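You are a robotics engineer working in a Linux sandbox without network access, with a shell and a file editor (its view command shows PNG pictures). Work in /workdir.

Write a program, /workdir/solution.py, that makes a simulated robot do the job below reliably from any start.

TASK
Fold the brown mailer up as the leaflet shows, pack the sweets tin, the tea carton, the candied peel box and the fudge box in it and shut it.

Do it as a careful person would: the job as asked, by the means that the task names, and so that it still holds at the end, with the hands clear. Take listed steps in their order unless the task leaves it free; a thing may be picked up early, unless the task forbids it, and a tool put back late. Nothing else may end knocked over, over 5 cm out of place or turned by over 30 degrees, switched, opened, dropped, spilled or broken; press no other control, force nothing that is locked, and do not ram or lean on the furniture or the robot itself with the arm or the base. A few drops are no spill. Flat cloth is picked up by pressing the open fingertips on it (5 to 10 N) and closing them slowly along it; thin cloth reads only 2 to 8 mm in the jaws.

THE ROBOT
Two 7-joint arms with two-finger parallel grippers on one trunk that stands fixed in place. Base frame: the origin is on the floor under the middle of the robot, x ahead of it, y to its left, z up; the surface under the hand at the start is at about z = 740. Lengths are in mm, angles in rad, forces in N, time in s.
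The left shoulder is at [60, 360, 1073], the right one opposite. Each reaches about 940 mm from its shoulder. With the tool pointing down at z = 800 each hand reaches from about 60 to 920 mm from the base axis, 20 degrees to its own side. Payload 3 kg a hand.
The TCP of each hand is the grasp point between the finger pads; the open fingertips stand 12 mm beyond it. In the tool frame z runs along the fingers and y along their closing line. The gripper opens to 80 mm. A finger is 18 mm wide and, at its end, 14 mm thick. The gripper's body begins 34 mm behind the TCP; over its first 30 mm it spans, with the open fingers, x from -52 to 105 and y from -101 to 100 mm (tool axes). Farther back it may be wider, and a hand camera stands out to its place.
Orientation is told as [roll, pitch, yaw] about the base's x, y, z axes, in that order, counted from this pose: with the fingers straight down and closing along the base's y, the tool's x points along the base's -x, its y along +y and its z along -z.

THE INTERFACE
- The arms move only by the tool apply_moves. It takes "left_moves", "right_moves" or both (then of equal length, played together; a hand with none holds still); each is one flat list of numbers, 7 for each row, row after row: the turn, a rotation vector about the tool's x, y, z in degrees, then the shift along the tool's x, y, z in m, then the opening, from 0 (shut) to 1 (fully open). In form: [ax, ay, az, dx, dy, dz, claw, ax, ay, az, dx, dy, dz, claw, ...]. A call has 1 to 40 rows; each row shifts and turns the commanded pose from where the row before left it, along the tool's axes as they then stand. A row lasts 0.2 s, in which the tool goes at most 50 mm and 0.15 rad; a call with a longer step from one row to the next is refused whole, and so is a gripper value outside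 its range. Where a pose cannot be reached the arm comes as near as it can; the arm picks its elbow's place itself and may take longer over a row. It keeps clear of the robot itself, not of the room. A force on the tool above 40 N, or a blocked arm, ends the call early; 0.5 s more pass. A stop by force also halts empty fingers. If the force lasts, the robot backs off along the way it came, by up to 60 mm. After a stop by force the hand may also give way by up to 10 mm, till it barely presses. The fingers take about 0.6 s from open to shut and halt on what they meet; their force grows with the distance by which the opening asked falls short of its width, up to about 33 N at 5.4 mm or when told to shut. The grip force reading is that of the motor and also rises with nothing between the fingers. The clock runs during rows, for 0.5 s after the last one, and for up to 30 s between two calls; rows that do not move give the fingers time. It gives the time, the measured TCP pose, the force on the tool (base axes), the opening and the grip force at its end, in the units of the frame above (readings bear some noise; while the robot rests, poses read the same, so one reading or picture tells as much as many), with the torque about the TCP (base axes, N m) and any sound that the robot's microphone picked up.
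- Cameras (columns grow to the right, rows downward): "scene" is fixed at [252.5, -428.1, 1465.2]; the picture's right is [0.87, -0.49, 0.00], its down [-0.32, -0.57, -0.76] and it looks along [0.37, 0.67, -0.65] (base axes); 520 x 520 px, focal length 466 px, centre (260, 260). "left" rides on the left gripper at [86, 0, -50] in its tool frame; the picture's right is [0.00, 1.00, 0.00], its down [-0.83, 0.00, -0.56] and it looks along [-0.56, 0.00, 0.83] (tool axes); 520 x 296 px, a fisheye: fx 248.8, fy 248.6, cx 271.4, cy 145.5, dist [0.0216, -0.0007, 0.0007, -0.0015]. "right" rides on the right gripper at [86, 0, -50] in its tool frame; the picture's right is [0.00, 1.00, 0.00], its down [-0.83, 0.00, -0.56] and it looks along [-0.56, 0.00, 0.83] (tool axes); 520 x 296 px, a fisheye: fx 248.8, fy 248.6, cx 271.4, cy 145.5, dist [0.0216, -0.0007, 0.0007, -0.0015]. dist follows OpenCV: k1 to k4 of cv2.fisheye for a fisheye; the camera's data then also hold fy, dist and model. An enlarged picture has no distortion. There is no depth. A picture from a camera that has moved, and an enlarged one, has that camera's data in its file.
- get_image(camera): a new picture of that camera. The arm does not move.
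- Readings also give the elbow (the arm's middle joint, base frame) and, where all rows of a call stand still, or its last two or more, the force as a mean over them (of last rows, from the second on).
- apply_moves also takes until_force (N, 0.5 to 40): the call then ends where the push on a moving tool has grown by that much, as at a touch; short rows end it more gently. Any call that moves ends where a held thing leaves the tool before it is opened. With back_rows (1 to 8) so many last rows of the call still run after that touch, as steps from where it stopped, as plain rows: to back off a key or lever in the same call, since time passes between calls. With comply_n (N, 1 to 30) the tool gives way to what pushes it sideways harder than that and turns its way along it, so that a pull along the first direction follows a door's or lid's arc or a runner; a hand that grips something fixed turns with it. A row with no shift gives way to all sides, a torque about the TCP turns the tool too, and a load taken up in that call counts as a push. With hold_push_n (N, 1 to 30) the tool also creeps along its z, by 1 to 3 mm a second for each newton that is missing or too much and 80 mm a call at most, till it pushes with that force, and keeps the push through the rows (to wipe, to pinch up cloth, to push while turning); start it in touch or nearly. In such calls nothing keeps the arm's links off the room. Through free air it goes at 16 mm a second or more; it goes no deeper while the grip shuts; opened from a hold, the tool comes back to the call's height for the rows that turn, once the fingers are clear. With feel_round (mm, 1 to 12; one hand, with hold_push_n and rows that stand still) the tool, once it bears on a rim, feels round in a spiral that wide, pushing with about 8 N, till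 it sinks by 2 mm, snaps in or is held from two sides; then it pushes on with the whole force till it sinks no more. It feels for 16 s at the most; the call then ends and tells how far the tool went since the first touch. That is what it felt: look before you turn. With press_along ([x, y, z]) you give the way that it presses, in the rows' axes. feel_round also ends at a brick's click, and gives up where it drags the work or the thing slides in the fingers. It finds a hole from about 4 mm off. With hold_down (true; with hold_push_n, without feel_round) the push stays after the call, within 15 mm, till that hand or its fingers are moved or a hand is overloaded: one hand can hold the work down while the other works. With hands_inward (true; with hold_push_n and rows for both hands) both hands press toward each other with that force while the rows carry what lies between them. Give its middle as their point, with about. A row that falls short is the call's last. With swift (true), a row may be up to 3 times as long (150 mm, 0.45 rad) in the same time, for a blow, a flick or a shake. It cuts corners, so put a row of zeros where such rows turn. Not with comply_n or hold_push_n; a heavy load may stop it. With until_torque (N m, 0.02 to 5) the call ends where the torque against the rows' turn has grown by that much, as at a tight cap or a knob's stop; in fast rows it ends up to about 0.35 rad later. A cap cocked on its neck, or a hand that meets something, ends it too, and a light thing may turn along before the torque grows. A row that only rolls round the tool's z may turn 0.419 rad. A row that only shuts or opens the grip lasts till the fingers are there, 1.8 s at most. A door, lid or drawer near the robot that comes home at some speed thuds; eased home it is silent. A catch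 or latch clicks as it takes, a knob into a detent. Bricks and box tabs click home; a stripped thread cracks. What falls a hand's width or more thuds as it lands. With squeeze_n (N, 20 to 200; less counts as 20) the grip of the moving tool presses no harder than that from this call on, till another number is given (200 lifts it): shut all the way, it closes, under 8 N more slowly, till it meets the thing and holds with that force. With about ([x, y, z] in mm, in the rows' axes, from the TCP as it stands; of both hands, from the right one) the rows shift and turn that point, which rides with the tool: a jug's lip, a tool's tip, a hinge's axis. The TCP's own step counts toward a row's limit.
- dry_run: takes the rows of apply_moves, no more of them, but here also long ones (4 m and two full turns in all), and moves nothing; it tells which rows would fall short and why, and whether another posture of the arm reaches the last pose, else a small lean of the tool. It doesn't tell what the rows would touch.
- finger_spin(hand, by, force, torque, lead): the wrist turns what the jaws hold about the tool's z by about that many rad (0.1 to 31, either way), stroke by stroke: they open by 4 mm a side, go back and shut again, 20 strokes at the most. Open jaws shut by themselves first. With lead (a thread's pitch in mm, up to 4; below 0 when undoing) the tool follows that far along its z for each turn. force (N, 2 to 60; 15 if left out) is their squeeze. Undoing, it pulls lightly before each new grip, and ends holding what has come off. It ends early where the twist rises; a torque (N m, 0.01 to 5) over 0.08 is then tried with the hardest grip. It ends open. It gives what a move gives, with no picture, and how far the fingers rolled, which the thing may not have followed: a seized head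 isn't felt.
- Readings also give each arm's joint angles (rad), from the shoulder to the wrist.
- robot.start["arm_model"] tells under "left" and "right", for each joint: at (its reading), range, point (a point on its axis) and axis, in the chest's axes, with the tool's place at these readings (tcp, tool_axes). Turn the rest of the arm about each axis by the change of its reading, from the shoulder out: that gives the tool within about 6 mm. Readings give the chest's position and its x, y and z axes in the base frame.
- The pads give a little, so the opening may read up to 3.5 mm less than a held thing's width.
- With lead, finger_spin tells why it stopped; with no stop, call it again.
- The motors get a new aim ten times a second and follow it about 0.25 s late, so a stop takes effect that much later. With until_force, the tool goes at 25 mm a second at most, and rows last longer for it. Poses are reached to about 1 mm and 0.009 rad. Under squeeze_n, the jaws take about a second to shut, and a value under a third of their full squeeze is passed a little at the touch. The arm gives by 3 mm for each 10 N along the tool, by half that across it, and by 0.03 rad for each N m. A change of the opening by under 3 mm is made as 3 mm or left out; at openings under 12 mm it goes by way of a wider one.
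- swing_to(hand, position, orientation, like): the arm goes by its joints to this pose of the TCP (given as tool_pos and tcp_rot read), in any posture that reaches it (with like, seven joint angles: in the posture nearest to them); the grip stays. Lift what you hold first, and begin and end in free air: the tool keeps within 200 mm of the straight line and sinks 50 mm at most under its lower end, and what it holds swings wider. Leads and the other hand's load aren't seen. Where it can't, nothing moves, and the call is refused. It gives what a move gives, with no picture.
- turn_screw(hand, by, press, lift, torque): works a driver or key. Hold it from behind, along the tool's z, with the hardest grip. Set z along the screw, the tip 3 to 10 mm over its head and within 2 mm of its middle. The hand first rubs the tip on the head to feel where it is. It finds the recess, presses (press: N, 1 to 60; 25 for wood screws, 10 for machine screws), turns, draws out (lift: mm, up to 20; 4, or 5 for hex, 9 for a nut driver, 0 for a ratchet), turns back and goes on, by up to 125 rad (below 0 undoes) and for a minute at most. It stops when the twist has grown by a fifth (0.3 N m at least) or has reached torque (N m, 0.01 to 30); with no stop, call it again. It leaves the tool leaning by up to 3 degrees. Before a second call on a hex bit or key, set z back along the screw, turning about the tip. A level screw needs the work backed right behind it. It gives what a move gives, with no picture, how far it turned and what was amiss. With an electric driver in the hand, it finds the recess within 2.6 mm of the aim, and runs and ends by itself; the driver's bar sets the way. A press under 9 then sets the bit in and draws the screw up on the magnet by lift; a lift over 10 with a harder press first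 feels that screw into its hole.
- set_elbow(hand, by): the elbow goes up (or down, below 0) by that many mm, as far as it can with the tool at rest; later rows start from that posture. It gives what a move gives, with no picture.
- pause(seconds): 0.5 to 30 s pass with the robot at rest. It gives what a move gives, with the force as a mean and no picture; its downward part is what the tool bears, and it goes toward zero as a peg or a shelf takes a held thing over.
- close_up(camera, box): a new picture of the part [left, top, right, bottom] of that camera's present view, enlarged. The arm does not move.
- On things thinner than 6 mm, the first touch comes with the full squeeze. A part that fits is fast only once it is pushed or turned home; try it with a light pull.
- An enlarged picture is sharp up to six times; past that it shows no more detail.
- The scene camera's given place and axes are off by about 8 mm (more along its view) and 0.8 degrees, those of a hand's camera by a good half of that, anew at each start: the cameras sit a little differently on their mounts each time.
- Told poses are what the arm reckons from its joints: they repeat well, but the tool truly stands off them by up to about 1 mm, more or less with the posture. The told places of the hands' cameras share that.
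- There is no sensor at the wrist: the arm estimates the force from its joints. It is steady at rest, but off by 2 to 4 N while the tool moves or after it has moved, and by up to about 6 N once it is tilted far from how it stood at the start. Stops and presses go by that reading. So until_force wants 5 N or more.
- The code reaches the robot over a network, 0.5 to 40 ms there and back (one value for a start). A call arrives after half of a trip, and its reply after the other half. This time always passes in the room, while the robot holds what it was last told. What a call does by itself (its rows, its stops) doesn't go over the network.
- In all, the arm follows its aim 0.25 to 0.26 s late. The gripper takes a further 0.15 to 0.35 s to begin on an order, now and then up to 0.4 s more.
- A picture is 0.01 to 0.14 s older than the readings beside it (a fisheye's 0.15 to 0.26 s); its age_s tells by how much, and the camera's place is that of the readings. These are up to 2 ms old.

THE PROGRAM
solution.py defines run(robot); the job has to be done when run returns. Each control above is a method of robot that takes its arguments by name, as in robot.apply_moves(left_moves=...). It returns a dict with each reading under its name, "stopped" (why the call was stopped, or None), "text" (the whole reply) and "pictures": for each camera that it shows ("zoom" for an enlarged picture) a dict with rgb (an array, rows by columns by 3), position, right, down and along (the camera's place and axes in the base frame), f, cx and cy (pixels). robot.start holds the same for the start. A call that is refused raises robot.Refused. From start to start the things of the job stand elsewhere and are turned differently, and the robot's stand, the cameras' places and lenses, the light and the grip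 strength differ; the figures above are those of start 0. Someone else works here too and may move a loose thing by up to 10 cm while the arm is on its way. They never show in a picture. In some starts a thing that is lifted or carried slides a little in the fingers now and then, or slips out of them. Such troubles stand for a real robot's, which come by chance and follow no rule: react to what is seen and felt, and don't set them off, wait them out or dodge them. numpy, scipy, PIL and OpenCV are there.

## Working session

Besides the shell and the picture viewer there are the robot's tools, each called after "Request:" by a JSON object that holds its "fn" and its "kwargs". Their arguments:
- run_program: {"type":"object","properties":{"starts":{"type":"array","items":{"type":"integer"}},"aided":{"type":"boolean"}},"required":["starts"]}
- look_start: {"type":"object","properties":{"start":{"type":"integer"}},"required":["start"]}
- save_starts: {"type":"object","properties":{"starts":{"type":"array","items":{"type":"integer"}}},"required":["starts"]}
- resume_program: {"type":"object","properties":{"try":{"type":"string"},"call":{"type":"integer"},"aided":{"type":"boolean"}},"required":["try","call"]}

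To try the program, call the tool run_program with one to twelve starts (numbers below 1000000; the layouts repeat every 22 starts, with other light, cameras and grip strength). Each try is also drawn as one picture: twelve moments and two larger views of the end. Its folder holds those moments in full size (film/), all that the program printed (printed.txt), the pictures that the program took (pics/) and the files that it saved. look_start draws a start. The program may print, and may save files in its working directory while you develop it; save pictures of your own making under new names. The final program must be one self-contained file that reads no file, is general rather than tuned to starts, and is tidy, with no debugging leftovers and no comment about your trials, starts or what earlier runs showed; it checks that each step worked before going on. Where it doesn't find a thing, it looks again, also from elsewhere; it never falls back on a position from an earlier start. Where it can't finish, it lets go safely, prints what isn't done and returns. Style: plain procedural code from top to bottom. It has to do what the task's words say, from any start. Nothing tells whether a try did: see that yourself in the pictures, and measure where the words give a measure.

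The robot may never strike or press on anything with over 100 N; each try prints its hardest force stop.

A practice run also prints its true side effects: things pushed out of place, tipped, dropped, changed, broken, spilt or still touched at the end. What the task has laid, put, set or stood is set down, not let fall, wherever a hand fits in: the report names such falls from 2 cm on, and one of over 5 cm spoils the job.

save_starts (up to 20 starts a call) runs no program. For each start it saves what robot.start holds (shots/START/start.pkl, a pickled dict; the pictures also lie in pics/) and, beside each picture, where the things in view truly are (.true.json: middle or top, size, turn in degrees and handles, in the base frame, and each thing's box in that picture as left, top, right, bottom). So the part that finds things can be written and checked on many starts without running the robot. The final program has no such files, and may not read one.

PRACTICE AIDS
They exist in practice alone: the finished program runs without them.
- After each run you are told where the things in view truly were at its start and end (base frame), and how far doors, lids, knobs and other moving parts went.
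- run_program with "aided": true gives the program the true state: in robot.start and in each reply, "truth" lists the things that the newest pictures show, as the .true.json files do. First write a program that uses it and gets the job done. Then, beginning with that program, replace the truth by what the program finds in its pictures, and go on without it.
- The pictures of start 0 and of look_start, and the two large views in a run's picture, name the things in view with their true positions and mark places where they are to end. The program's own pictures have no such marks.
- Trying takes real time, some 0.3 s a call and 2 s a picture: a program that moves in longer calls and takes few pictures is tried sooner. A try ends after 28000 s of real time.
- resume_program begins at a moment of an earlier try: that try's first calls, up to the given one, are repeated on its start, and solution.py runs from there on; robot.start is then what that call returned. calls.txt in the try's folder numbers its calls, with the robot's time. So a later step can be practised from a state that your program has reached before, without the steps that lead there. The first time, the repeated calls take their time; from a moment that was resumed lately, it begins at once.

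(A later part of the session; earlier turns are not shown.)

```bash
cd /workdir; cat src/c_see.py src/d_room.py
```

```text
# ---------------------------------------------------------------- pictures

def make_view(camera, picture):
    """A picture with its colours split into hue, set right for the camera's cast, and brightness."""
    log = np.log(picture['rgb'].astype(np.float32) + 8)
    hue = cv2.GaussianBlur(log[..., (0, 2)] - log[..., 1:2], (0, 0), 0.6)
    light = log.mean(2)
    if camera not in S.cast:
        S.cast[camera] = np.median(hue[(np.abs(hue).max(2) < 0.22) & (light > 4.1)], 0) - TABLE_HUE / 4
    usable = cv2.erode((light > 2.7).astype(np.float32), np.ones((3, 3)))
    if camera in HANDS:
        for u, v, reach in ((picture['cx'] + k * (18 + 1.2 * S.gap[camera]), 243, 40) for k in (-1, 1)):
            cv2.circle(usable, (int(u), v), reach, 0, -1)
        usable[245:] = 0
    view = SimpleNamespace(camera=camera, picture=picture, hue=(hue - S.cast[camera]).astype(np.float32),
                           light=light, usable=usable, likeness={},
                           axes=np.array([picture[k] for k in ('right', 'down', 'along')]).T)
    for hand in set(HANDS) - {camera}:
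        middles, radii = arm_now(hand)
        ahead = seen_from(eye(view), middles)
        sizes = 1.15 * picture['f'] * radii / np.maximum(ahead[:, 2], radii)
        for pixel, size, depth in zip(project(view, middles), sizes, ahead[:, 2]):
            if depth > 60:
                cv2.circle(usable, (int(pixel[0]), int(pixel[1])), int(size), 0, -1)
    return view


def take(camera, points=None):
    """A new view; the scene camera's is enlarged to the given points."""
    if points is None:
        return make_view(camera, S.robot.get_image(camera=camera)['pictures'][camera])
    pixels = project(S.scene, points)
    size = S.scene.light.shape[::-1]
    half = min(np.ptp(pixels, axis=0).max() / 2 + 15, min(size) / 2)
    middle = np.clip((pixels.min(0) + pixels.max(0)) / 2, half, np.array(size) - half)
    box = [int(v) for v in (*(middle - half), *(middle + half))]
    return make_view(camera, S.robot.close_up(camera=camera, box=box)['pictures']['zoom'])


def likeness(view, name):
    """How much each pixel has the colour of the card or of one of the goods, from 0 to 1."""
    if name not in view.likeness:
        line = (GOODS[name][1] if name in GOODS else CARD_HUE) - TABLE_HUE
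        size = np.linalg.norm(line)
        along = (view.hue - TABLE_HUE) @ line / size ** 2
        across = np.abs((view.hue - TABLE_HUE) @ (line[1], -line[0])) / size ** 2
        if name in GOODS:
            like = np.clip(along / 0.6, 0, 1) * np.clip(3 - 8 * across / (np.abs(along) + 0.2), 0, 1)
        else:
            like = np.clip(np.minimum(along, 6 - 2.5 * along), 0, 1) * np.clip(3 - 6 * across, 0, 1)
        view.likeness[name] = like.astype(np.float32)
    return view.likeness[name]


def eye(view, mounts=None):
    """The camera's frame, with the error of its mount taken out."""
    error = (mounts or S.mounts)[view.camera]
    T = frame(view.axes, view.picture['position'])
    return T @ frame(rx(error[3]) @ ry(error[4]) @ rz(error[5]), error[:3])


def project(view, points, mounts=None):
    picture = view.picture
    p = seen_from(eye(view, mounts), points)
    radius = np.hypot(p[..., 0], p[..., 1]) + 1e-9
    angle = np.arctan2(radius, p[..., 2])
    if picture.get('model') == 'fisheye':
        bent = np.minimum(angle, 1.5)
        bent = bent * (1 + sum(k * bent ** (2 * i + 2) for i, k in enumerate(picture['dist'])))
    else:
        bent = np.tan(np.minimum(angle, 1.5))
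    focal = np.array([picture['f'], picture.get('fy', picture['f'])])
    return p[..., :2] * (bent / radius)[..., None] * focal + (picture['cx'] - 0.5, picture['cy'] - 0.5)


def sample(image, pixels):
    return cv2.remap(image, np.atleast_3d(pixels).reshape(len(pixels), -1, 2).astype(np.float32), None,
                     cv2.INTER_LINEAR)


def first_hit(frames, origin, rays):
    """For each ray, how far it goes till it meets one of the pieces."""
    nearest = np.full(len(rays), 9999.0)
    for name, T in frames.items():
        piece = SLABS[name]
        start, ways = seen_from(T, origin), rays @ T[:3, :3]
        far = (piece.half - start[2]) / np.where(np.abs(ways[:, 2]) < 1e-6, 1e-6, ways[:, 2])
        inside = ((start[:2] + far[:, None] * ways[:, :2]) @ piece.normals.T < piece.limits + 0.5).all(1)
        nearest = np.where(inside & (far > 0), np.minimum(nearest, far), nearest)
    return nearest


def rim(view, state):
    """The edges of a thing as a view would show them: points, outward ways, and which lie against the room."""
    frames = pieces(state)
    origin = eye(view)[:3, 3]
    names, local, points, ways = [], [], [], []
    for name, T in frames.items():
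        piece = SLABS[name]
        start = seen_from(T, origin)
        way = unit(np.cross(piece.tangents, piece.points - start))
        way *= np.sign(np.cross(piece.tangents, (0, 0, 1))[:, None] @ way[..., None] + 1e-9)[:, 0]
        edge = piece.points + np.sign(way) * (0, 0, piece.half)
        names += [name] * len(edge)
        local.append(edge)
        points.append(carry(T, edge))
        ways.append(way @ T[:3, :3].T)
    names, local, points, ways = np.array(names), np.vstack(local), np.vstack(points), np.vstack(ways)
    depth = np.linalg.norm(points - origin, axis=1)
    pixels = project(view, points)
    across = project(view, points + ways) - pixels
    scale = np.linalg.norm(across, axis=1)
    ahead, beside, beyond = (first_hit(frames, origin, unit(points + out * ways - origin)) for out in (0, 2, 4))
    free = beyond > 9000
    shown = (ahead > depth - 6) & (free | (2 * beside - beyond > depth + 12)) & (scale > 0.05)
    shown &= sample(view.usable, pixels)[:, 0] > 0.9
    return SimpleNamespace(names=names[shown], local=local[shown], pixels=pixels[shown], scale=scale[shown],
                           across=unit(across[shown]), free=free[shown])


def measure(view, state, reach):
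    """Where the picture has a thing's edges, searched within reach of where the state puts them.

    Against the room an edge is told by the colour, and against the thing itself by the brightness.
    """
    edges = rim(view, state)
    if not len(edges.pixels):
        return None
    span = np.maximum(reach * edges.scale, 2)[:, None]
    offsets = np.arange(-int(span.max()) - 4, int(span.max()) + 5)
    along = edges.pixels[:, None] + offsets[:, None] * edges.across[:, None]
    like = sample(likeness(view, state['name']), along)
    fade, shade = (ndimage.correlate1d(profile, np.array([1, 1, 1, 0, -1, -1, -1]) / 3, mode='nearest')
                   for profile in (like, sample(view.light, along)))
    drop = np.where(edges.free[:, None], fade, np.minimum(2.5 * np.abs(shade), 0.6) * (np.abs(fade) < 0.4) * like)
    drop *= ndimage.minimum_filter1d(sample(view.usable, along), 7) > 0.9
    best = np.argmax(drop * np.exp(-0.5 * (offsets / span) ** 2) * (np.abs(offsets) <= span), 1)
    for _ in range(3):
        best = np.clip(best, 1, len(offsets) - 2)
        a, b, c = around = np.array([drop[np.arange(len(best)), best + k] for k in (-1, 0, 1)])
        peak, best = best, best + around.argmax(0) - 1
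    shift = offsets[peak] + np.clip(0.5 * (a - c) / np.minimum(a - 2 * b + c, -1e-3), -0.5, 0.5)
    return SimpleNamespace(**vars(edges), view=view, found=edges.pixels + shift[:, None] * edges.across,
                           weight=np.where(b > 0.2, b, 0), near=np.exp(-0.5 * (shift / span[:, 0]) ** 2))


def support(views, state, reach=2.5):
    """How far the pictures bear a state out: edges that are found count for it, missing ones against it."""
    marks = [mark for mark in (measure(view, state, reach) for view in views) if mark]
    return sum((np.minimum(1, 2 * mark.weight) * mark.near - np.where(mark.free, 0.5, 0.3)).sum() for mark in marks)


def misfit(marks, state, mounts):
    """How many pixels each measured edge lies off the model."""
    frames = pieces(state)
    errors = []
    for mark in marks:
        points = np.zeros_like(mark.local)
        for name, T in frames.items():
            points[mark.names == name] = carry(T, mark.local[mark.names == name])
        errors.append(((project(mark.view, points, mounts) - mark.found) * mark.across).sum(1))
    return np.concatenate(errors)


def fit(views, state, spread, reaches=(12, 6, 3, 2), cameras=()):
    """Fits a thing's outline to the pictures. Spread names what is free, and how uncertain it is.

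    The mounts of the given cameras are fitted along with it. Gives the new state, and the share of the
    edges in view that the pictures bear out.
    """
    keys = list(spread)
    sigma = np.concatenate([list(spread.values())] + [[6] * 3 + [0.6] * 3 if camera == 'scene' else
                                                      [3.5] * 3 + [0.4] * 3 for camera in cameras])

    def unpack(x):
        values = x * sigma
        mounts = dict(zip(cameras, values[len(keys):].reshape(-1, 6)))
        return {**state, **{key: state.get(key, 0) + v for key, v in zip(keys, values)}}, {**S.mounts, **mounts}

    x = np.concatenate([np.zeros(len(keys))] + [S.mounts[camera] for camera in cameras]) / sigma
    for reach in reaches:
        now, S.mounts = unpack(x)
        marks = [mark for mark in (measure(view, now, reach) for view in views) if mark]
        if not marks:
            return state, 0
        weight, scale = (np.concatenate([getattr(mark, key) for mark in marks]) for key in ('weight', 'scale'))
        error = misfit(marks, *unpack(x))
        slope = np.array([misfit(marks, *unpack(x + 0.01 * e)) - error for e in np.eye(len(x))]).T / 0.01
        for _ in range(4):
            trust = weight / (1 + (error / np.maximum(0.7, reach * scale / 3)) ** 2) / 9
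            change = -np.linalg.solve(slope.T * trust @ slope + np.eye(len(x)), slope.T @ (trust * error) + x)
            x, error = x + change, error + slope @ change
    now, S.mounts = unpack(x)
    good = (weight > 0) & (np.abs(error) < np.maximum(1.2, 1.5 * scale))
    return now, good.sum() / max(len(good), 20 if state['name'] in GOODS else 150)


def table_grid(T, x_range, y_range, cell, z=0):
    """Points over a part of the table, as rows along the frame's x and columns along its y."""
    x, y = np.meshgrid(np.arange(*x_range, cell), np.arange(*y_range, cell), indexing='ij')
    return carry(T, np.dstack([x, y, np.full(x.shape, z)]))


def from_above(views, images, points):
    """The mean of the views' images at the given points, and how many views show each point."""
    total = count = 0
    for view, image in zip(views, images):
        pixels = project(view, points)
        shown = sample(view.usable, pixels) > 0.9
        total, count = total + shown * sample(image.astype(np.float32), pixels), count + shown
    return total / np.maximum(count, 1), count


def footprint(state, T, x_range, y_range, cell):
    """A mask of what a thing covers, on the grid of table_grid."""
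    mask = np.zeros((len(np.arange(*x_range, cell)), len(np.arange(*y_range, cell))), np.uint8)
    for name, piece in pieces(state).items():
        corners = SLABS[name].corners
        corners = seen_from(T, carry(piece, np.c_[corners, np.zeros(len(corners))]))[:, :2]
        cv2.fillPoly(mask, [np.int32(16 * (corners - (x_range[0], y_range[0]))[:, ::-1] / cell)], 1, shift=4)
    return mask


def search(views, name, T, grid, allowed=None):
    """Where on a grid a thing's outline best matches its colour. Gives its state and the match, 1 at best."""
    half, ring, height, period = (72, 16, 16, 180) if name in GOODS else (330, 30, 3, 360)
    cell = grid[2]
    like, count = from_above(views, [likeness(view, name) ** 2 for view in views], table_grid(T, *grid, height))
    like = np.pad((2 * like - 1) * (count > 0), half // cell).astype(np.float32)
    best = -np.inf
    for yaw in range(0, period, 4):
        state = dict(name=name, x=0, y=0, yaw=yaw)
        mask = footprint(state, flat(0, 0, 0), (-half, half + 1), (-half, half + 1), cell)
        template = 2.0 * mask - cv2.dilate(mask, np.ones((2 * ring // cell + 1,) * 2))
        match = cv2.matchTemplate(like, np.float32(template / np.abs(template).sum()), cv2.TM_CCORR)
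        _, score, _, (j, i) = cv2.minMaxLoc(match, allowed)
        if score > best:
            best = score
            at = T @ frame(rz(yaw), (grid[0][0] + i * cell, grid[1][0] + j * cell, 0))
    return dict(name=name, x=at[0, 3], y=at[1, 3], yaw=heading(at)), best


# ---------------------------------------------------------------- the room

def find_table(views):
    """The table's frame: its origin on the front edge, where the floor's colour ends, and x across that edge."""
    cell, x_range, y_range = 5, (-100, 1000), (-900, 900)
    points = table_grid(flat(0, 0, 0), x_range, y_range, cell)
    bare = cv2.dilate(footprint(S.mailer, flat(0, 0, 0), x_range, y_range, cell), np.ones((9, 9))) == 0
    slopes = np.zeros((2, *bare.shape))
    for view in views:
        floor, shown = from_above([view], [np.minimum(1, 2 * likeness(view, 'mailer'))], points)
        slopes += np.gradient(cv2.GaussianBlur(floor, (0, 0), 1)) * ndimage.binary_erosion(bare & (shown > 0), None, 3)
    best = -np.inf
    for yaw in np.arange(-75, 75, 0.5):
        way = np.array(cs(yaw))
        bins = np.maximum(0, points[..., :2] @ way / 3).astype(int)
        drop = ndimage.gaussian_filter1d(np.bincount(bins.ravel(), -np.tensordot(way, slopes, 1).ravel()), 2)
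        drop = drop[40:int(way @ (S.mailer['x'], S.mailer['y']) / 3)]
        if len(drop) and drop.max() > best:
            best, table = drop.max(), flat(*way * (3 * (np.argmax(drop) + 40.5)), yaw)
    return table


def distances(mask):
    return ndimage.distance_transform_edt(~mask) * MAP[2] if mask.any() else np.full(mask.shape, 999.0)


def off_table(views):
    """A map of how far the hue is from that of the table round the blank; NaN where no view shows it."""
    points = table_grid(S.table, *MAP)
    near = distances(footprint(S.mailer, S.table, *MAP) > 0)
    ring = (near > 15) & (near < 90) & (seen_from(S.table, points)[..., 0] > 20)
    maps = []
    for view in views:
        pixels = project(view, points)
        hue, shown = sample(view.hue, pixels), sample(view.usable, pixels) > 0.9
        table = hue[ring & shown & (np.abs(hue).max(2) < 0.15)]
        if len(table) > 100:
            maps.append(np.ma.array(hue - np.median(table, 0), mask=np.dstack([~shown] * 2)))
    hue = np.ma.median(np.ma.array(maps), 0).filled(np.nan)
    return hue[..., 0] - hue[..., 1], np.abs(hue).max(2)


def map_room(views):
    """Maps the wall at the table's end, and the tall and the low things on the table. Finds the goods."""
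    warmth, tint = off_table(views)
    u, v = np.moveaxis(seen_from(S.table, table_grid(S.table, *MAP))[..., :2], -1, 0)
    profile = np.percentile(np.nan_to_num(warmth, nan=0.06)[(u[:, 0] > 20) & (u[:, 0] < 450)], 35, axis=0)
    rise = np.roll(ndimage.minimum_filter1d(profile, 15), -9) - np.roll(ndimage.median_filter(profile, 7), 5)
    rise[(v[0] < seen_from(S.table, place()[:3, 3])[1] + 200) | (v[0] > MAP[1][1] - 60)] = 0
    beyond = v >= (v[0, np.argmax(rise > 0.9 * rise.max())] + 4 if rise.max() > 0.03 else np.inf)
    top = (u > 15) & (distances(beyond) > 15) & (distances(footprint(S.mailer, S.table, *MAP) > 0) > 10)
    pale = ndimage.binary_opening(top & ~(tint < 0.055) & ~(tint > 0.17), np.ones((6, 6)))
    taken = ndimage.binary_opening(top & ~(tint < 0.065), np.ones((2, 2)))
    tall = taken & (distances(pale) < 50)
    S.layers = dict(wall=(2000, distances(beyond)), tall=(350, distances(tall)))
    S.free = np.uint8((u > 0) & ~beyond & ~tall)
    S.goods = {}
    for name in GOODS:
        find_goods(views, name, least=0.35)
    blobs = ndimage.label(taken & ~tall & (S.layers['goods'][1] > 16))[0]
    S.layers['low'] = (55, distances((blobs > 0) & (np.bincount(blobs.ravel())[blobs] > 160)))


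def map_uncovered(views):
    """Adds the coloured things to the map that lay under the blank or that it has drawn along."""
    points = table_grid(S.table, *MAP)
    tint, shown = from_above(views, [(np.abs(view.hue).max(2) > 0.6) for view in views], points)
    near = distances(footprint(S.mailer, S.table, *MAP) > 0) < 120
    taken = ndimage.binary_opening((tint > 0.9) & near & (S.free > 0) & (S.layers['goods'][1] > 40), np.ones((3, 3)))
    S.layers['low'] = (55, np.minimum(S.layers['low'][1], distances(taken)))


def find_goods(views, name, radius=None, least=0.4):
    """Searches for one of the goods, if need be only round its last place. Tells whether the pictures show it."""
    allowed = S.free
    if radius:
        allowed = allowed * (np.linalg.norm(table_grid(S.table, *MAP) - place(S.goods[name])[:3, 3], axis=2) < radius)
    state, match = search(views, name, S.table, MAP, allowed)
    if match > least:
        S.goods[name] = fit(views, state, dict(x=8, y=8, yaw=10), (10, 6, 3, 2))[0]
    map_goods()
    return match > least


def map_goods():
    covered = sum((footprint(state, S.table, *MAP) for state in S.goods.values()), np.zeros_like(S.free))
    S.layers['goods'] = (22, distances(covered > 0))


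def easiest(hand, paths, bias=0.3):
    """Of paths in order of preference, the one that suits the arm best."""
    best, chosen = np.inf, paths[0]
    for i, path in enumerate(paths):
        if bias * i < best:
            cost = ease(hand, path) + bias * i
            if cost < best:
                best, chosen = cost, path
    return chosen


def look_from(hand, pose):
    """Takes a hand to a pose, or as near to it as suits its arm."""
    shoulder = seen_from(place(), S.arms[hand].point[0])
    way = unit((shoulder - pose.T[:3, 3]) * (1, 1, 0))
    paths = [[shifted(pose, *way * pull + (0, 0, rise))]
             for pull, rise in ((0, 0), (0, 50), (60, 0), (-60, 30), (120, 30), (-120, 60), (180, 60))]
    try:
        stage(hand, easiest(hand, paths, 0.5))
    except Trouble as trouble:
        print(f'While going to look: {trouble}.')


def look_round():
    """Looks at the mailer and the table round it from high in front and from the sides."""
    middle = carry(place(), (0, 55, 0))
    ahead = within(flat(*middle[:2], np.degrees(np.arctan2(middle[1], middle[0])) * 0.8 - 96))
    views = []
    for where in (lambda side: tips(side * 170, -170, 340, 0, -19, gap=80),
                  lambda side: tips(side * 190, -30, 230, side * 90, gap=80)):
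        for hand in sorted(HANDS, key=lambda hand: np.linalg.norm(S.aim[hand][:2, 3] - middle[:2])):
            look_from(hand, moved(ahead, where(SIDE[hand])))
        wait(0.5)
        views += [take(hand) for hand in HANDS]
    return views + [take('scene', surface(S.mailer))]


def survey():
    """Finds the blank and maps the table. The blank's known outline also shows how the cameras sit."""
    views = [make_view(camera, picture) for camera, picture in S.robot.start['pictures'].items()]
    S.scene = next(view for view in views if view.camera == 'scene')
    for _ in range(3):
        S.mailer = search(views, 'mailer', flat(0, 0, 0), ((100, 1050), (-750, 750), 6))[0]
        S.mailer = fit(views, S.mailer, dict(x=30, y=30, yaw=10), (30, 20, 12, 6, 3), CAMERAS)[0]
        views += look_round()
        S.mailer, share = fit(views, S.mailer, dict(x=10, y=10, yaw=3), (8, 5, 3, 2, 2), CAMERAS)
        if share > 0.55:
            S.table = find_table(views)
            return map_room(views)
        views, S.mounts = views[-5:], {camera: np.zeros(6) for camera in CAMERAS}
    raise Trouble('the blank is not to be seen')
```

```bash
cd /workdir; cat src/e_strokes.py
```

```text
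# ---------------------------------------------------------------- strokes

def reach(hand, pose):
    """The stroke that brings a hand in from wherever it is."""
    return Stroke({hand: [pose]}, None)


def go(hand, step, *poses, **options):
    """A stroke of one hand, step mm a row."""
    return Stroke({hand: list(poses)}, step, **options)


def legs(strokes):
    """For each stroke that brings a hand in, by its number: the hand and all of its way from there on."""
    found, latest = {}, {}
    for i, stroke in enumerate(strokes):
        for hand, path in stroke.paths.items():
            if not stroke.step:
                found[i] = latest[hand] = hand, []
            latest[hand][1].extend(path)
    return found


def perform(stroke):
    spin = min(0.14, stroke.step / 100)
    hand, path = next(iter(stroke.paths.items()))
    try:
        move(stroke.paths, stroke.step, spin)
    except Slip:
        if stroke.holds:
            raise
        done = np.argmin([np.linalg.norm((pose.T - here(hand).T)[:3, 3]) for pose in path])
        move({name: poses[min(done, len(poses) - 1):] for name, poses in stroke.paths.items()}, stroke.step, spin)
    opening = S.reply[f'{hand}_opening']
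    if stroke.holds and not stroke.holds[0] < opening < stroke.holds[1]:
        raise Trouble(f'the {hand} fingers stand {opening:.1f} mm apart')
    if stroke.pause:
        wait(stroke.pause)


def play(strokes, company=True):
    """Plays strokes. Just before the first touch, it makes sure that the mailer is still in its place."""
    ways, rise, S.clicks = legs(strokes), dict.fromkeys(HANDS, 0), 0
    first = next(i for i, stroke in enumerate(strokes) if stroke.step)
    for i, stroke in enumerate(strokes):
        if i == first:
            confirm()
        if not stroke.step:
            stage(*ways[i], company)
        elif not (stroke.till_click and S.clicks > 1):
            perform(stroke._replace(paths={hand: [shifted(pose, z=rise[hand]) for pose in path]
                                           for hand, path in stroke.paths.items()}))
        if stroke.feels:
            rise = {hand: np.clip(measured(hand)[2, 3] - TABLE - 12, 0, 1.5) + 1.1 for hand in HANDS}


def back_off():
    """Sets down or lets go of what is held, and draws the hands that are near it back along their fingers."""
    for hand in (S.working, OTHER[S.working]):
        for _ in range(2):
            try:
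                if S.holding == hand:
                    S.holding = None
                    if S.reply[f'{hand}_opening'] > 15:
                        move({hand: [shifted(here(hand), z=20 - here(hand).T[2, 3])]}, 3, touch=6)
                        grip(hand, min(80, S.reply[f'{hand}_opening'] + 7))
                if S.aim[hand][2, 3] < TABLE + 250:
                    if S.reply[f'{hand}_opening'] > S.gap[hand] + 1:
                        grip(hand, min(80, S.reply[f'{hand}_opening'] + 16))
                    move({hand: [backed(here(hand), 60)]}, 15)
                break
            except Trouble as trouble:
                print(f'While drawing back: {trouble}.')


def hinge(end, radius, angle):
    """Where the outer face of the front (end -1) or back wall (end 1) is, in y and z, so far from its crease."""
    c, s = cs(angle)
    return end * (59 + radius * c + 1.5 * s), 1.5 + radius * s - 1.5 * c


def press_down(hand, pose, pull=0):
    return [reach(hand, shifted(pose, z=80)), go(hand, 25, shifted(pose, z=5)), go(hand, 3, shifted(pose, 0, -pull, -5))]


def lift_off(hand, pose):
    return [go(hand, 30, shifted(pose, z=80))]


def take_hold(hand, pose, gap=50):
    return [reach(hand, opened(backed(pose, 65), gap)), go(hand, 30, opened(pose, gap)),
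            go(hand, 30, pose, pose, holds=CARD)]


def let_go(hand, pose, gap=45):
    pose = opened(pose, gap)
    return [go(hand, 30, pose, pose, backed(pose, 65))]


def on_flap(hand):
    """Open fingertips on the flat side flap, to hold the mailer in place."""
    return tips(SIDE[hand] * 200, 0, 3, SIDE[hand] * 90, gap=80)


def front_wall_strokes(hand, state):
    """One hand holds the base down. The other lifts the front wall where it juts over the table's edge."""
    other = OTHER[hand]
    hold = tips(SIDE[other] * 25, 20, 5.7, 180, -24, gap=80)

    def finger(angle, feed=0):
        lean = np.interp(angle, (0, 60, 130), (12, 15, 32))
        c, s = cs(lean)
        y, z = np.add(hinge(-1, 61.5 - feed, angle), (12 * s, -12 * c)) if angle < 90 - lean else hinge(-1, 49.5, angle)
        return tips(SIDE[hand] * 38, y - 9 * c, z - 9 * s, 0, lean)

    now = state.get('front wall', 0)
    if now < 25:
        beside = shifted(finger(0, -6), z=-1)
        start = [reach(hand, shifted(beside, 0, -6, 90)), go(hand, 25, shifted(beside, 0, -4, 17)), go(hand, 4, beside),
                 go(hand, 2, finger(0, 2), finger(6, 4), finger(15, 4)), go(hand, 4, finger(25, 4), finger(35, 4))]
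    else:
        start = [reach(hand, shifted(finger(now), 0, -25, 80)), go(hand, 25, shifted(finger(now), 0, -15))]
    rising = [finger(angle, np.interp(angle, (45, 85), (4, 0))) for angle in range(45, 146, 10) if angle > now]
    return [*press_down(other, hold, 2), *start, go(hand, 8, *rising, finger(148)),
            go(hand, 3, finger(158), pause=4),
            go(hand, 15, *map(finger, range(150, 69, -20))), *lift_off(hand, finger(70)), *lift_off(other, hold)]


def front_grip(hand, angle=90, x=55, height=44):
    """The fingers on the upper part of the raised front wall."""
    c, s = cs(angle)
    return tips(SIDE[hand] * x, -59 - height * c, 1.5 + height * s, SIDE[hand] * 90, 90 - angle, SIDE[hand] * 20)


def slide_strokes(hand, spots):
    """Draws the mailer along the table by its front wall, which is taken above the goods."""
    poses = [moved(within(flat(*where)) @ tilt(S.mailer), front_grip(hand, 90, 25, 48 if S.packed else 44))
             for where in spots]
    return [*take_hold(hand, poses[0], 40), go(hand, 20, *poses, holds=CARD), *let_go(hand, poses[-1], 30)]


def back_crease_strokes(hand, state):
    """Breaks the back crease by tipping the base up. That lifts the lid enough for a finger to get under it."""
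    other, side = OTHER[hand], SIDE[hand]
    hold = tips(side * 55, 137, 5.8, side * 90, 0, side * 18, 80)
    tipped = [moved(pivot((0, 59, 1.5), rx(-angle)), front_grip(other, np.interp(angle, (0, 40, 60), (90, 76, 74))))
              for angle in np.linspace(0, 58, 7)]
    return [*press_down(hand, hold, 2), *take_hold(other, tipped[0]),
            go(other, 15, *tipped[1:], pause=3, holds=CARD), go(other, 15, *tipped[:0:-1], holds=CARD),
            *let_go(other, tipped[1]), *lift_off(hand, hold)]


def back_wall_strokes(hand, state):
    """One hand holds the base flat. The other gets under the lid's rim and takes the back wall well past upright."""
    other, side, now = OTHER[hand], SIDE[hand], state.get('back wall', 0)

    def finger(y, z, lean=0):
        c, s = cs(lean)
        return tips(side * 30, y + 9 * c, z - 9 * s, 0, -lean)

    def under_rim(angle):
        y, z = hinge(1, 232, angle)
        low = np.interp(angle, (8, 15, 35, 60), (20, 20, 12, 16))
        return finger(y, max(4, z - low), np.interp(angle, (10, 40), (0, 8)))

    behind = [finger(*hinge(1, radius, angle), lean) for radius, angle, lean in (
        (220, 72, 8), (217, 90, 8), (217, 105, 10), (215, 118, 20), (200, 128, 28), (140, 133, 28), (85, 136, 28),
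        (85, 141, 25))]
    first = finger(302, 4) if now < 25 else shifted(under_rim(now), 0, 20, -12)
    rising = [under_rim(angle) for angle in (5, 10, 15, 20, 25, 30, 37, 45, 55, 65) if angle > now or now < 25]
    return [*press_down(other, on_flap(other)),
            reach(hand, shifted(first, 0, -8, 100)), go(hand, 35, shifted(first, z=76), first),
            go(hand, 12, *rising, under_rim(75)), go(hand, 22, *behind[1:-1]), go(hand, 5, behind[-1], pause=4),
            go(hand, 30, *behind[-3::-1]), *lift_off(hand, behind[0]), *lift_off(other, on_flap(other))]


def ear_pose(side, end, angle, wall, radius, z, yaw, lean, roll, gap):
    """One finger of the hand against the outer face of an ear that is folded to this angle."""
    R = rz(side * yaw) @ rx(lean) @ ry(-side * roll) @ rz(90) @ DOWN
    (c, s), (ca, sa) = cs(wall), cs(angle)
    up, out, across = np.array([(0, end * c, s), (0, end * s, -c), (side, 0, 0)])
    normal = sa * across + ca * out
    facing = normal @ R
    point = (side * 90, end * 59, 0) + radius * (ca * across - sa * out) + (z - 1.5) * up
    point += normal * (1.5 + 9 * abs(facing[0]) + 7 * abs(facing[1]) + 8 * max(0, facing[2]))
    point[2] = z
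    return Pose(frame(R, point - R[:, 1] * np.sign(R[:2, 1] @ (side, 1)) * (gap / 2 + 7) - 12 * R[:, 2]), gap)


def back_ear_strokes(hand):
    side = SIDE[hand]

    def finger(angle):
        return ear_pose(side, 1, angle, *(np.interp(angle, (-20, 20, 40, 60, 80, 100, 135), values) for values in (
            (77, 88, 88, 86, 84, 82, 80), (46, 44, 44, 44, 44, 44, 44), (35, 36, 37, 37, 37, 37, 36),
            (60, 54, 45, 34, 28, 22, 15), (33, 32, 30, 25, 20, 15, 14), (-2, -6, -10, -17, -18, -17, -15))), 80)

    return [reach(hand, shifted(finger(-20), side * 60, 0, 110)), go(hand, 40, shifted(finger(-20), side * 22, 0, 40)),
            go(hand, 15, finger(-20)), go(hand, 11, *map(finger, (*range(-10, 41, 10), *range(55, 136, 16))), pause=4),
            go(hand, 20, *map(finger, (120, 103, 87, 70)), backed(finger(70), 60))]


def front_ear_strokes(hand):
    def finger(angle):
        wall, radius = np.interp(angle, (-45, 20, 90, 140), (86, 90, 88, 84)), np.interp(angle, (20, 60), (45, 42))
        return ear_pose(SIDE[hand], -1, angle, wall, radius, 30, 90, 10, 10, np.interp(angle, (0, 70), (0, 80)))

    return [reach(hand, backed(finger(-48), 70)), go(hand, 30, finger(-48)),
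            go(hand, 12, *map(finger, range(-30, 141, 17)), pause=4),
            go(hand, 20, *map(finger, (125, 107, 88, 70)), backed(finger(70), 70))]


def ear_strokes(hand, state):
    """Pushes the ears of one side in that are still out, while the other hand holds the mailer."""
    other = OTHER[hand]
    strokes = press_down(other, on_flap(other))
    for ear, make in (('back ear', back_ear_strokes), ('front ear', front_ear_strokes)):
        if state.get(f'{hand} {ear}', 0) < EAR[0]:
            strokes += make(hand)
    return strokes + lift_off(other, on_flap(other))


def side_wall_strokes(hand, state):
    """The other hand tips the mailer by its tuck, so that this one gets under the flap and rolls it over the ears."""
    other, side = OTHER[hand], SIDE[hand]
    back = np.clip(state.get('back wall', 0), 62, 91)

    def tuck(angle, gap=0, down=0):
        y, z = hinge(1, 212 - down, angle)
        return tips(-side * 42, y - 1.5, z, -side * 90, max(angle - 90, -8), -side * 25, gap)

    def face(x, z, gap=0, low=22, lean=15):
        c, s = cs(lean)
        return tips(side * (x + (14 + gap / 2) * c - low * s), -8, z - (14 + gap / 2) * s - low * c, 0, 0, side * lean, gap)

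    def arc(angle, gap, low=10, lean=15):
        c, s = cs(angle)
        return face(93 + 126 * c + 1.5 * s, 1.5 + 126 * s, gap, low, lean)

    def astride(x, z, gap):
        return tips(side * (x + gap / 2), -8, z, gap=gap)

    def pinch(x, lean, gap=0):
        c, s = cs(lean)
        return tips(side * (x - 9 * s), -8, 37 - 9 * c, 0, 0, side * lean, gap)

    def front(y, z=52):
        return tips(side * 70, y, z, 0, 5, side * 15)

    taken, hold = tuck(max(back, 82)), tuck(91, 0, 2)
    half_tipped, tipped = (moved(pivot((-side * 93, 0, 0), ry(-side * angle)), hold) for angle in (9, 18))
    strokes = [reach(other, backed(tuck(back, 70), 60)), go(other, 30, tuck(back, 70)),
               go(other, 20, opened(taken, 6), taken, taken, taken, holds=CARD),
               go(other, 10, shifted(taken, z=-2), hold, holds=CARD)]
    if state.get('front wall', 0) < 87:
        strokes += [reach(hand, front(-100, 110)), go(hand, 30, front(-95)), go(hand, 6, front(-68.5), pause=1),
                    go(hand, 30, front(-90), front(-100, 110))]
    rocking = go(hand, 40, *(pinch(89.5, lean) for lean in (8, 0, -5, -10) for _ in range(4)), till_click=True)
    return [*strokes, reach(hand, face(228, 170)),
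            go(other, 25, tipped, holds=CARD), go(hand, 25, face(222, 90)), go(hand, 8, face(207, 90)),
            Stroke({other: [half_tipped, hold], hand: [face(199, 88), face(186, 86)]}, 10, holds=CARD),
            go(hand, 12, arc(50, 10, 16), arc(60, 25), arc(70, 44, 14, 8), arc(80, 44, 18, 0), astride(109, 110, 44)),
            go(hand, 8, astride(92, 106, 48), astride(76, 97, 54), astride(62, 84, 56), astride(60, 73, 52)),
            go(hand, 6, astride(68, 65, 46), astride(65, 59, 46), astride(62, 42, 44), astride(67.5, 27, 44)),
            go(hand, 40, *[pinch(84, -10, 30)] * 2, *[pinch(88, -10)] * 4, holds=DOUBLE_WALL), rocking, rocking, rocking,
            go(hand, 20, *[pinch(89.5, -10, 30)] * 3, pinch(89.5, -5, 30), astride(74.5, 110, 30)),
            *let_go(other, hold, 40)]


def over_slot(side, z, gap=0):
    """The hand over one half of the box, with a thing's underside at the height z. It leans away from the lid."""
    return moved(frame(ry(-7 * side), (34 * side, 3, z)), tips(0, 0, 10, 0, 16, 0, gap))


def filling_strokes(hand, state):
    return [reach(hand, over_slot(SIDE[hand], 90, 45)), go(hand, 30, *(
        over_slot(side, z, 45) for side, z in ((SIDE[hand], 10), (SIDE[hand], 90), (-SIDE[hand], 90), (-SIDE[hand], 10))))]


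def tuck_grip(hand, angle=0, down=2.5, lean=8):
    """The fingers on the tuck of the upright lid, turned about the tuck's crease."""
    pose = tips(SIDE[hand] * (lean - 23), 60.3, 212 - down, SIDE[hand] * 90, 0, SIDE[hand] * lean)
    return moved(pivot((0, 60.3, 179.5 - down), rx(angle)), pose)


def wing_strokes(hand, state):
    """One finger pushes the wing round; then the fingers pinch it against the lid, so that it stays folded."""
    other, side = OTHER[hand], SIDE[hand]

    def pad(x, y, gap=55):
        return tips(side * x, y + gap / 2, 135, side * 90, 0, side * 60, gap)

    def push(angle):
        (c, s), radius = cs(angle), np.interp(angle, (90, 120), (43, 48))
        return pad(86.5 + radius * c + 1.5 * s, 60 - radius * s + 1.5 * c + np.interp(angle, (75, 105), (14, 0)))

    def pinch(angle, slack=0):
        c, s = cs(180 - angle)
        gap = 1.5 + (23.5 * s + 1.5) / c
        return pad(63, 61.5 - gap, gap + slack)

    hold = tuck_grip(other, lean=28)
    return [*take_hold(other, shifted(hold, z=2.5)), go(other, 10, hold),
            reach(hand, pad(190, 100)), go(hand, 30, pad(130, 90)), go(hand, 10, *map(push, range(0, 121, 15))),
            go(hand, 8, pinch(130, 6), pinch(145, 1), pinch(155), *[pinch(165)] * 3, pause=4),
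            go(hand, 15, pinch(130, 10), push(120), push(100), push(80), pad(150, 25)),
            go(hand, 30, shifted(pad(150, 25), side * 50, 0, 70)), *let_go(other, hold)]


def tuck_strokes(hand, state):
    return [*take_hold(hand, tuck_grip(hand, 0, 0)),
            go(hand, 12, *(tuck_grip(hand, angle) for angle in (0, 15, 30, 45, 60, 75, 92)), pause=4, holds=CARD),
            go(hand, 12, tuck_grip(hand, 75), tuck_grip(hand, 55, 0)), *let_go(hand, tuck_grip(hand, 55, 0), 40)]


def lid_strokes(hand, state):
    """The fingers straddle the tuck's crease, steer the tuck in behind the front wall and press the lid home."""
    other, side = OTHER[hand], SIDE[hand]

    def cap(tuck):
        c, s = cs(tuck)
        gap = 57 * s - 3
        return tips(0, 64 - gap / 2, 181 + 57 * c, side * 90, gap=gap)

    def straddle(lid, tuck, on_tuck, on_lid, slack=0):
        (c, s), (ct, st) = cs(lid), cs(tuck)
        along, inward = np.array([(-s, c), (-c, -s)])
        crease = (60, 64.5) + 115 * along
        front = crease + on_tuck * (ct * along + st * inward) + 1.5 * (st * along - ct * inward)
        rear = crease - on_lid * along - (1.5 + slack) * inward
        span = rear - front
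        return tips(0, *(front + rear) / 2, side * 90, np.degrees(np.arctan2(span[1], span[0])), 0, np.linalg.norm(span))

    def push(lid, on_lid, lean, gap):
        (c, s), (cl, sl) = cs(lid), cs(lean)
        y, z = 60 - (115 - on_lid) * s + 1.5 * c, 64.5 + (115 - on_lid) * c + 1.5 * s
        return tips(0, y - gap / 2 * cl, z - gap / 2 * sl, side * 90, lean, 0, gap)

    def stop(x, y, z):
        R = rz(-side * 135) @ rx(35) @ rz(90) @ DOWN
        return Pose(frame(R, (-side * x, y, z) - 12 * R[:, 2]), 0)

    now, home = state.get('lid', 0), push(91.5, 38, 0, 80)
    if now > 65:
        return [*press_down(hand, shifted(push(now, 38, 0, 80), z=8))[:2], go(hand, 5, home, pause=1), *lift_off(hand, home)]
    closing = [moved(pivot((0, 60, 64.5), rx(now)), pose) for pose in (
        shifted(cap(45), z=50), *map(cap, (45, 60, 75, 90)), straddle(0, 102, 46, 9, 2), straddle(0, 112, 40, 14))]
    closing += [straddle(lid, 112, *points) for lid, *points in ((10, 40, 18), (25, 38, 25), (40, 36, 31)) if lid > now]
    return [reach(hand, closing[0]), go(hand, 30, closing[1]), go(hand, 8, *closing[2:]),
            reach(other, stop(130, 110, 150)), go(other, 30, stop(70, 95, 35)), go(other, 5, stop(70, 75, 35)),
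            go(hand, 8, straddle(52, 114, 34, 35), straddle(60, 114, 32, 38), straddle(66, 112, 30, 40),
               straddle(70, 110, 27, 40), push(74, 38, 18, 55), push(80, 38, 10, 70), push(86, 38, 3, 80),
               push(90, 38, 0, 80), home, pause=1),
            *lift_off(hand, home), go(other, 25, stop(70, 100, 35), stop(130, 110, 150))]


# The leaflet's steps: how each is done, which hands can do it, and the creases that it folds.
EAR = 58, 82, 135
STEPS = [Step('raising the front wall', front_wall_strokes, HANDS, {'front wall': (72, 90, 130)}),
         Step('breaking the back crease', back_crease_strokes, HANDS, {'back wall': (6, 13, 90)}),
         Step('raising the back wall', back_wall_strokes, HANDS, {'back wall': (60, 78, 120)}),
         *(Step(f'folding the {hand} ears in', ear_strokes, [hand], {f'{hand} back ear': EAR, f'{hand} front ear': EAR})
           for hand in HANDS),
         *(Step(f'rolling the {hand} side wall over', side_wall_strokes, [hand], {f'{hand} outer wall': (80, 90, 90)})
           for hand in HANDS),
         Step('packing the goods', filling_strokes, HANDS, {}),
         *(Step(f'folding the {hand} wing', wing_strokes, [hand], {f'{hand} wing': (85, 94, 130)}) for hand in HANDS),
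         Step('folding the tuck', tuck_strokes, HANDS, {'tuck': (36, 52, 110)}),
         Step('shutting the lid', lid_strokes, HANDS, {'lid': (84, 90, 90)})]


def side_wall(hand, *angles):
    return dict(zip((f'{hand} outer wall', f'{hand} wall top', f'{hand} inner wall'), angles))


def after(step, state):
    """The state in which a step should leave the mailer. A side wall holds its ears and their walls square."""
    state = {**state, **{crease: usual for crease, (_, usual, _) in step.creases.items()}}
    if step.strokes is side_wall_strokes:
        hand = step.hands[0]
        state.update({**side_wall(hand, 90, 80, 100), f'{hand} back ear': 90, f'{hand} front ear': 90,
                      'front wall': 89, 'back wall': 90})
    if step.strokes is lid_strokes:
        state['tuck'] = 90
    return state


def outcomes(step):
    """The states in which a step may have left the mailer. A side wall that is not latched springs half open."""
    states = [after(step, S.mailer), S.mailer]
    if step.strokes is side_wall_strokes:
        states += [{**S.mailer, **side_wall(step.hands[0], 50, 37, inner)} for inner in (9, 38, 67)]
    return states


def held_square(state):
    """The creases that latched side walls hold, so that their angles need no fitting."""
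    hands = [hand for hand in HANDS if state.get(f'{hand} wall top', 0) > 60 and state[f'{hand} outer wall'] > 80]
    parts = [f'{hand} {part}' for hand in hands for part in ('outer wall', 'front ear', 'back ear')]
    return parts + ['front wall', 'back wall'] * (len(hands) == 2)
```

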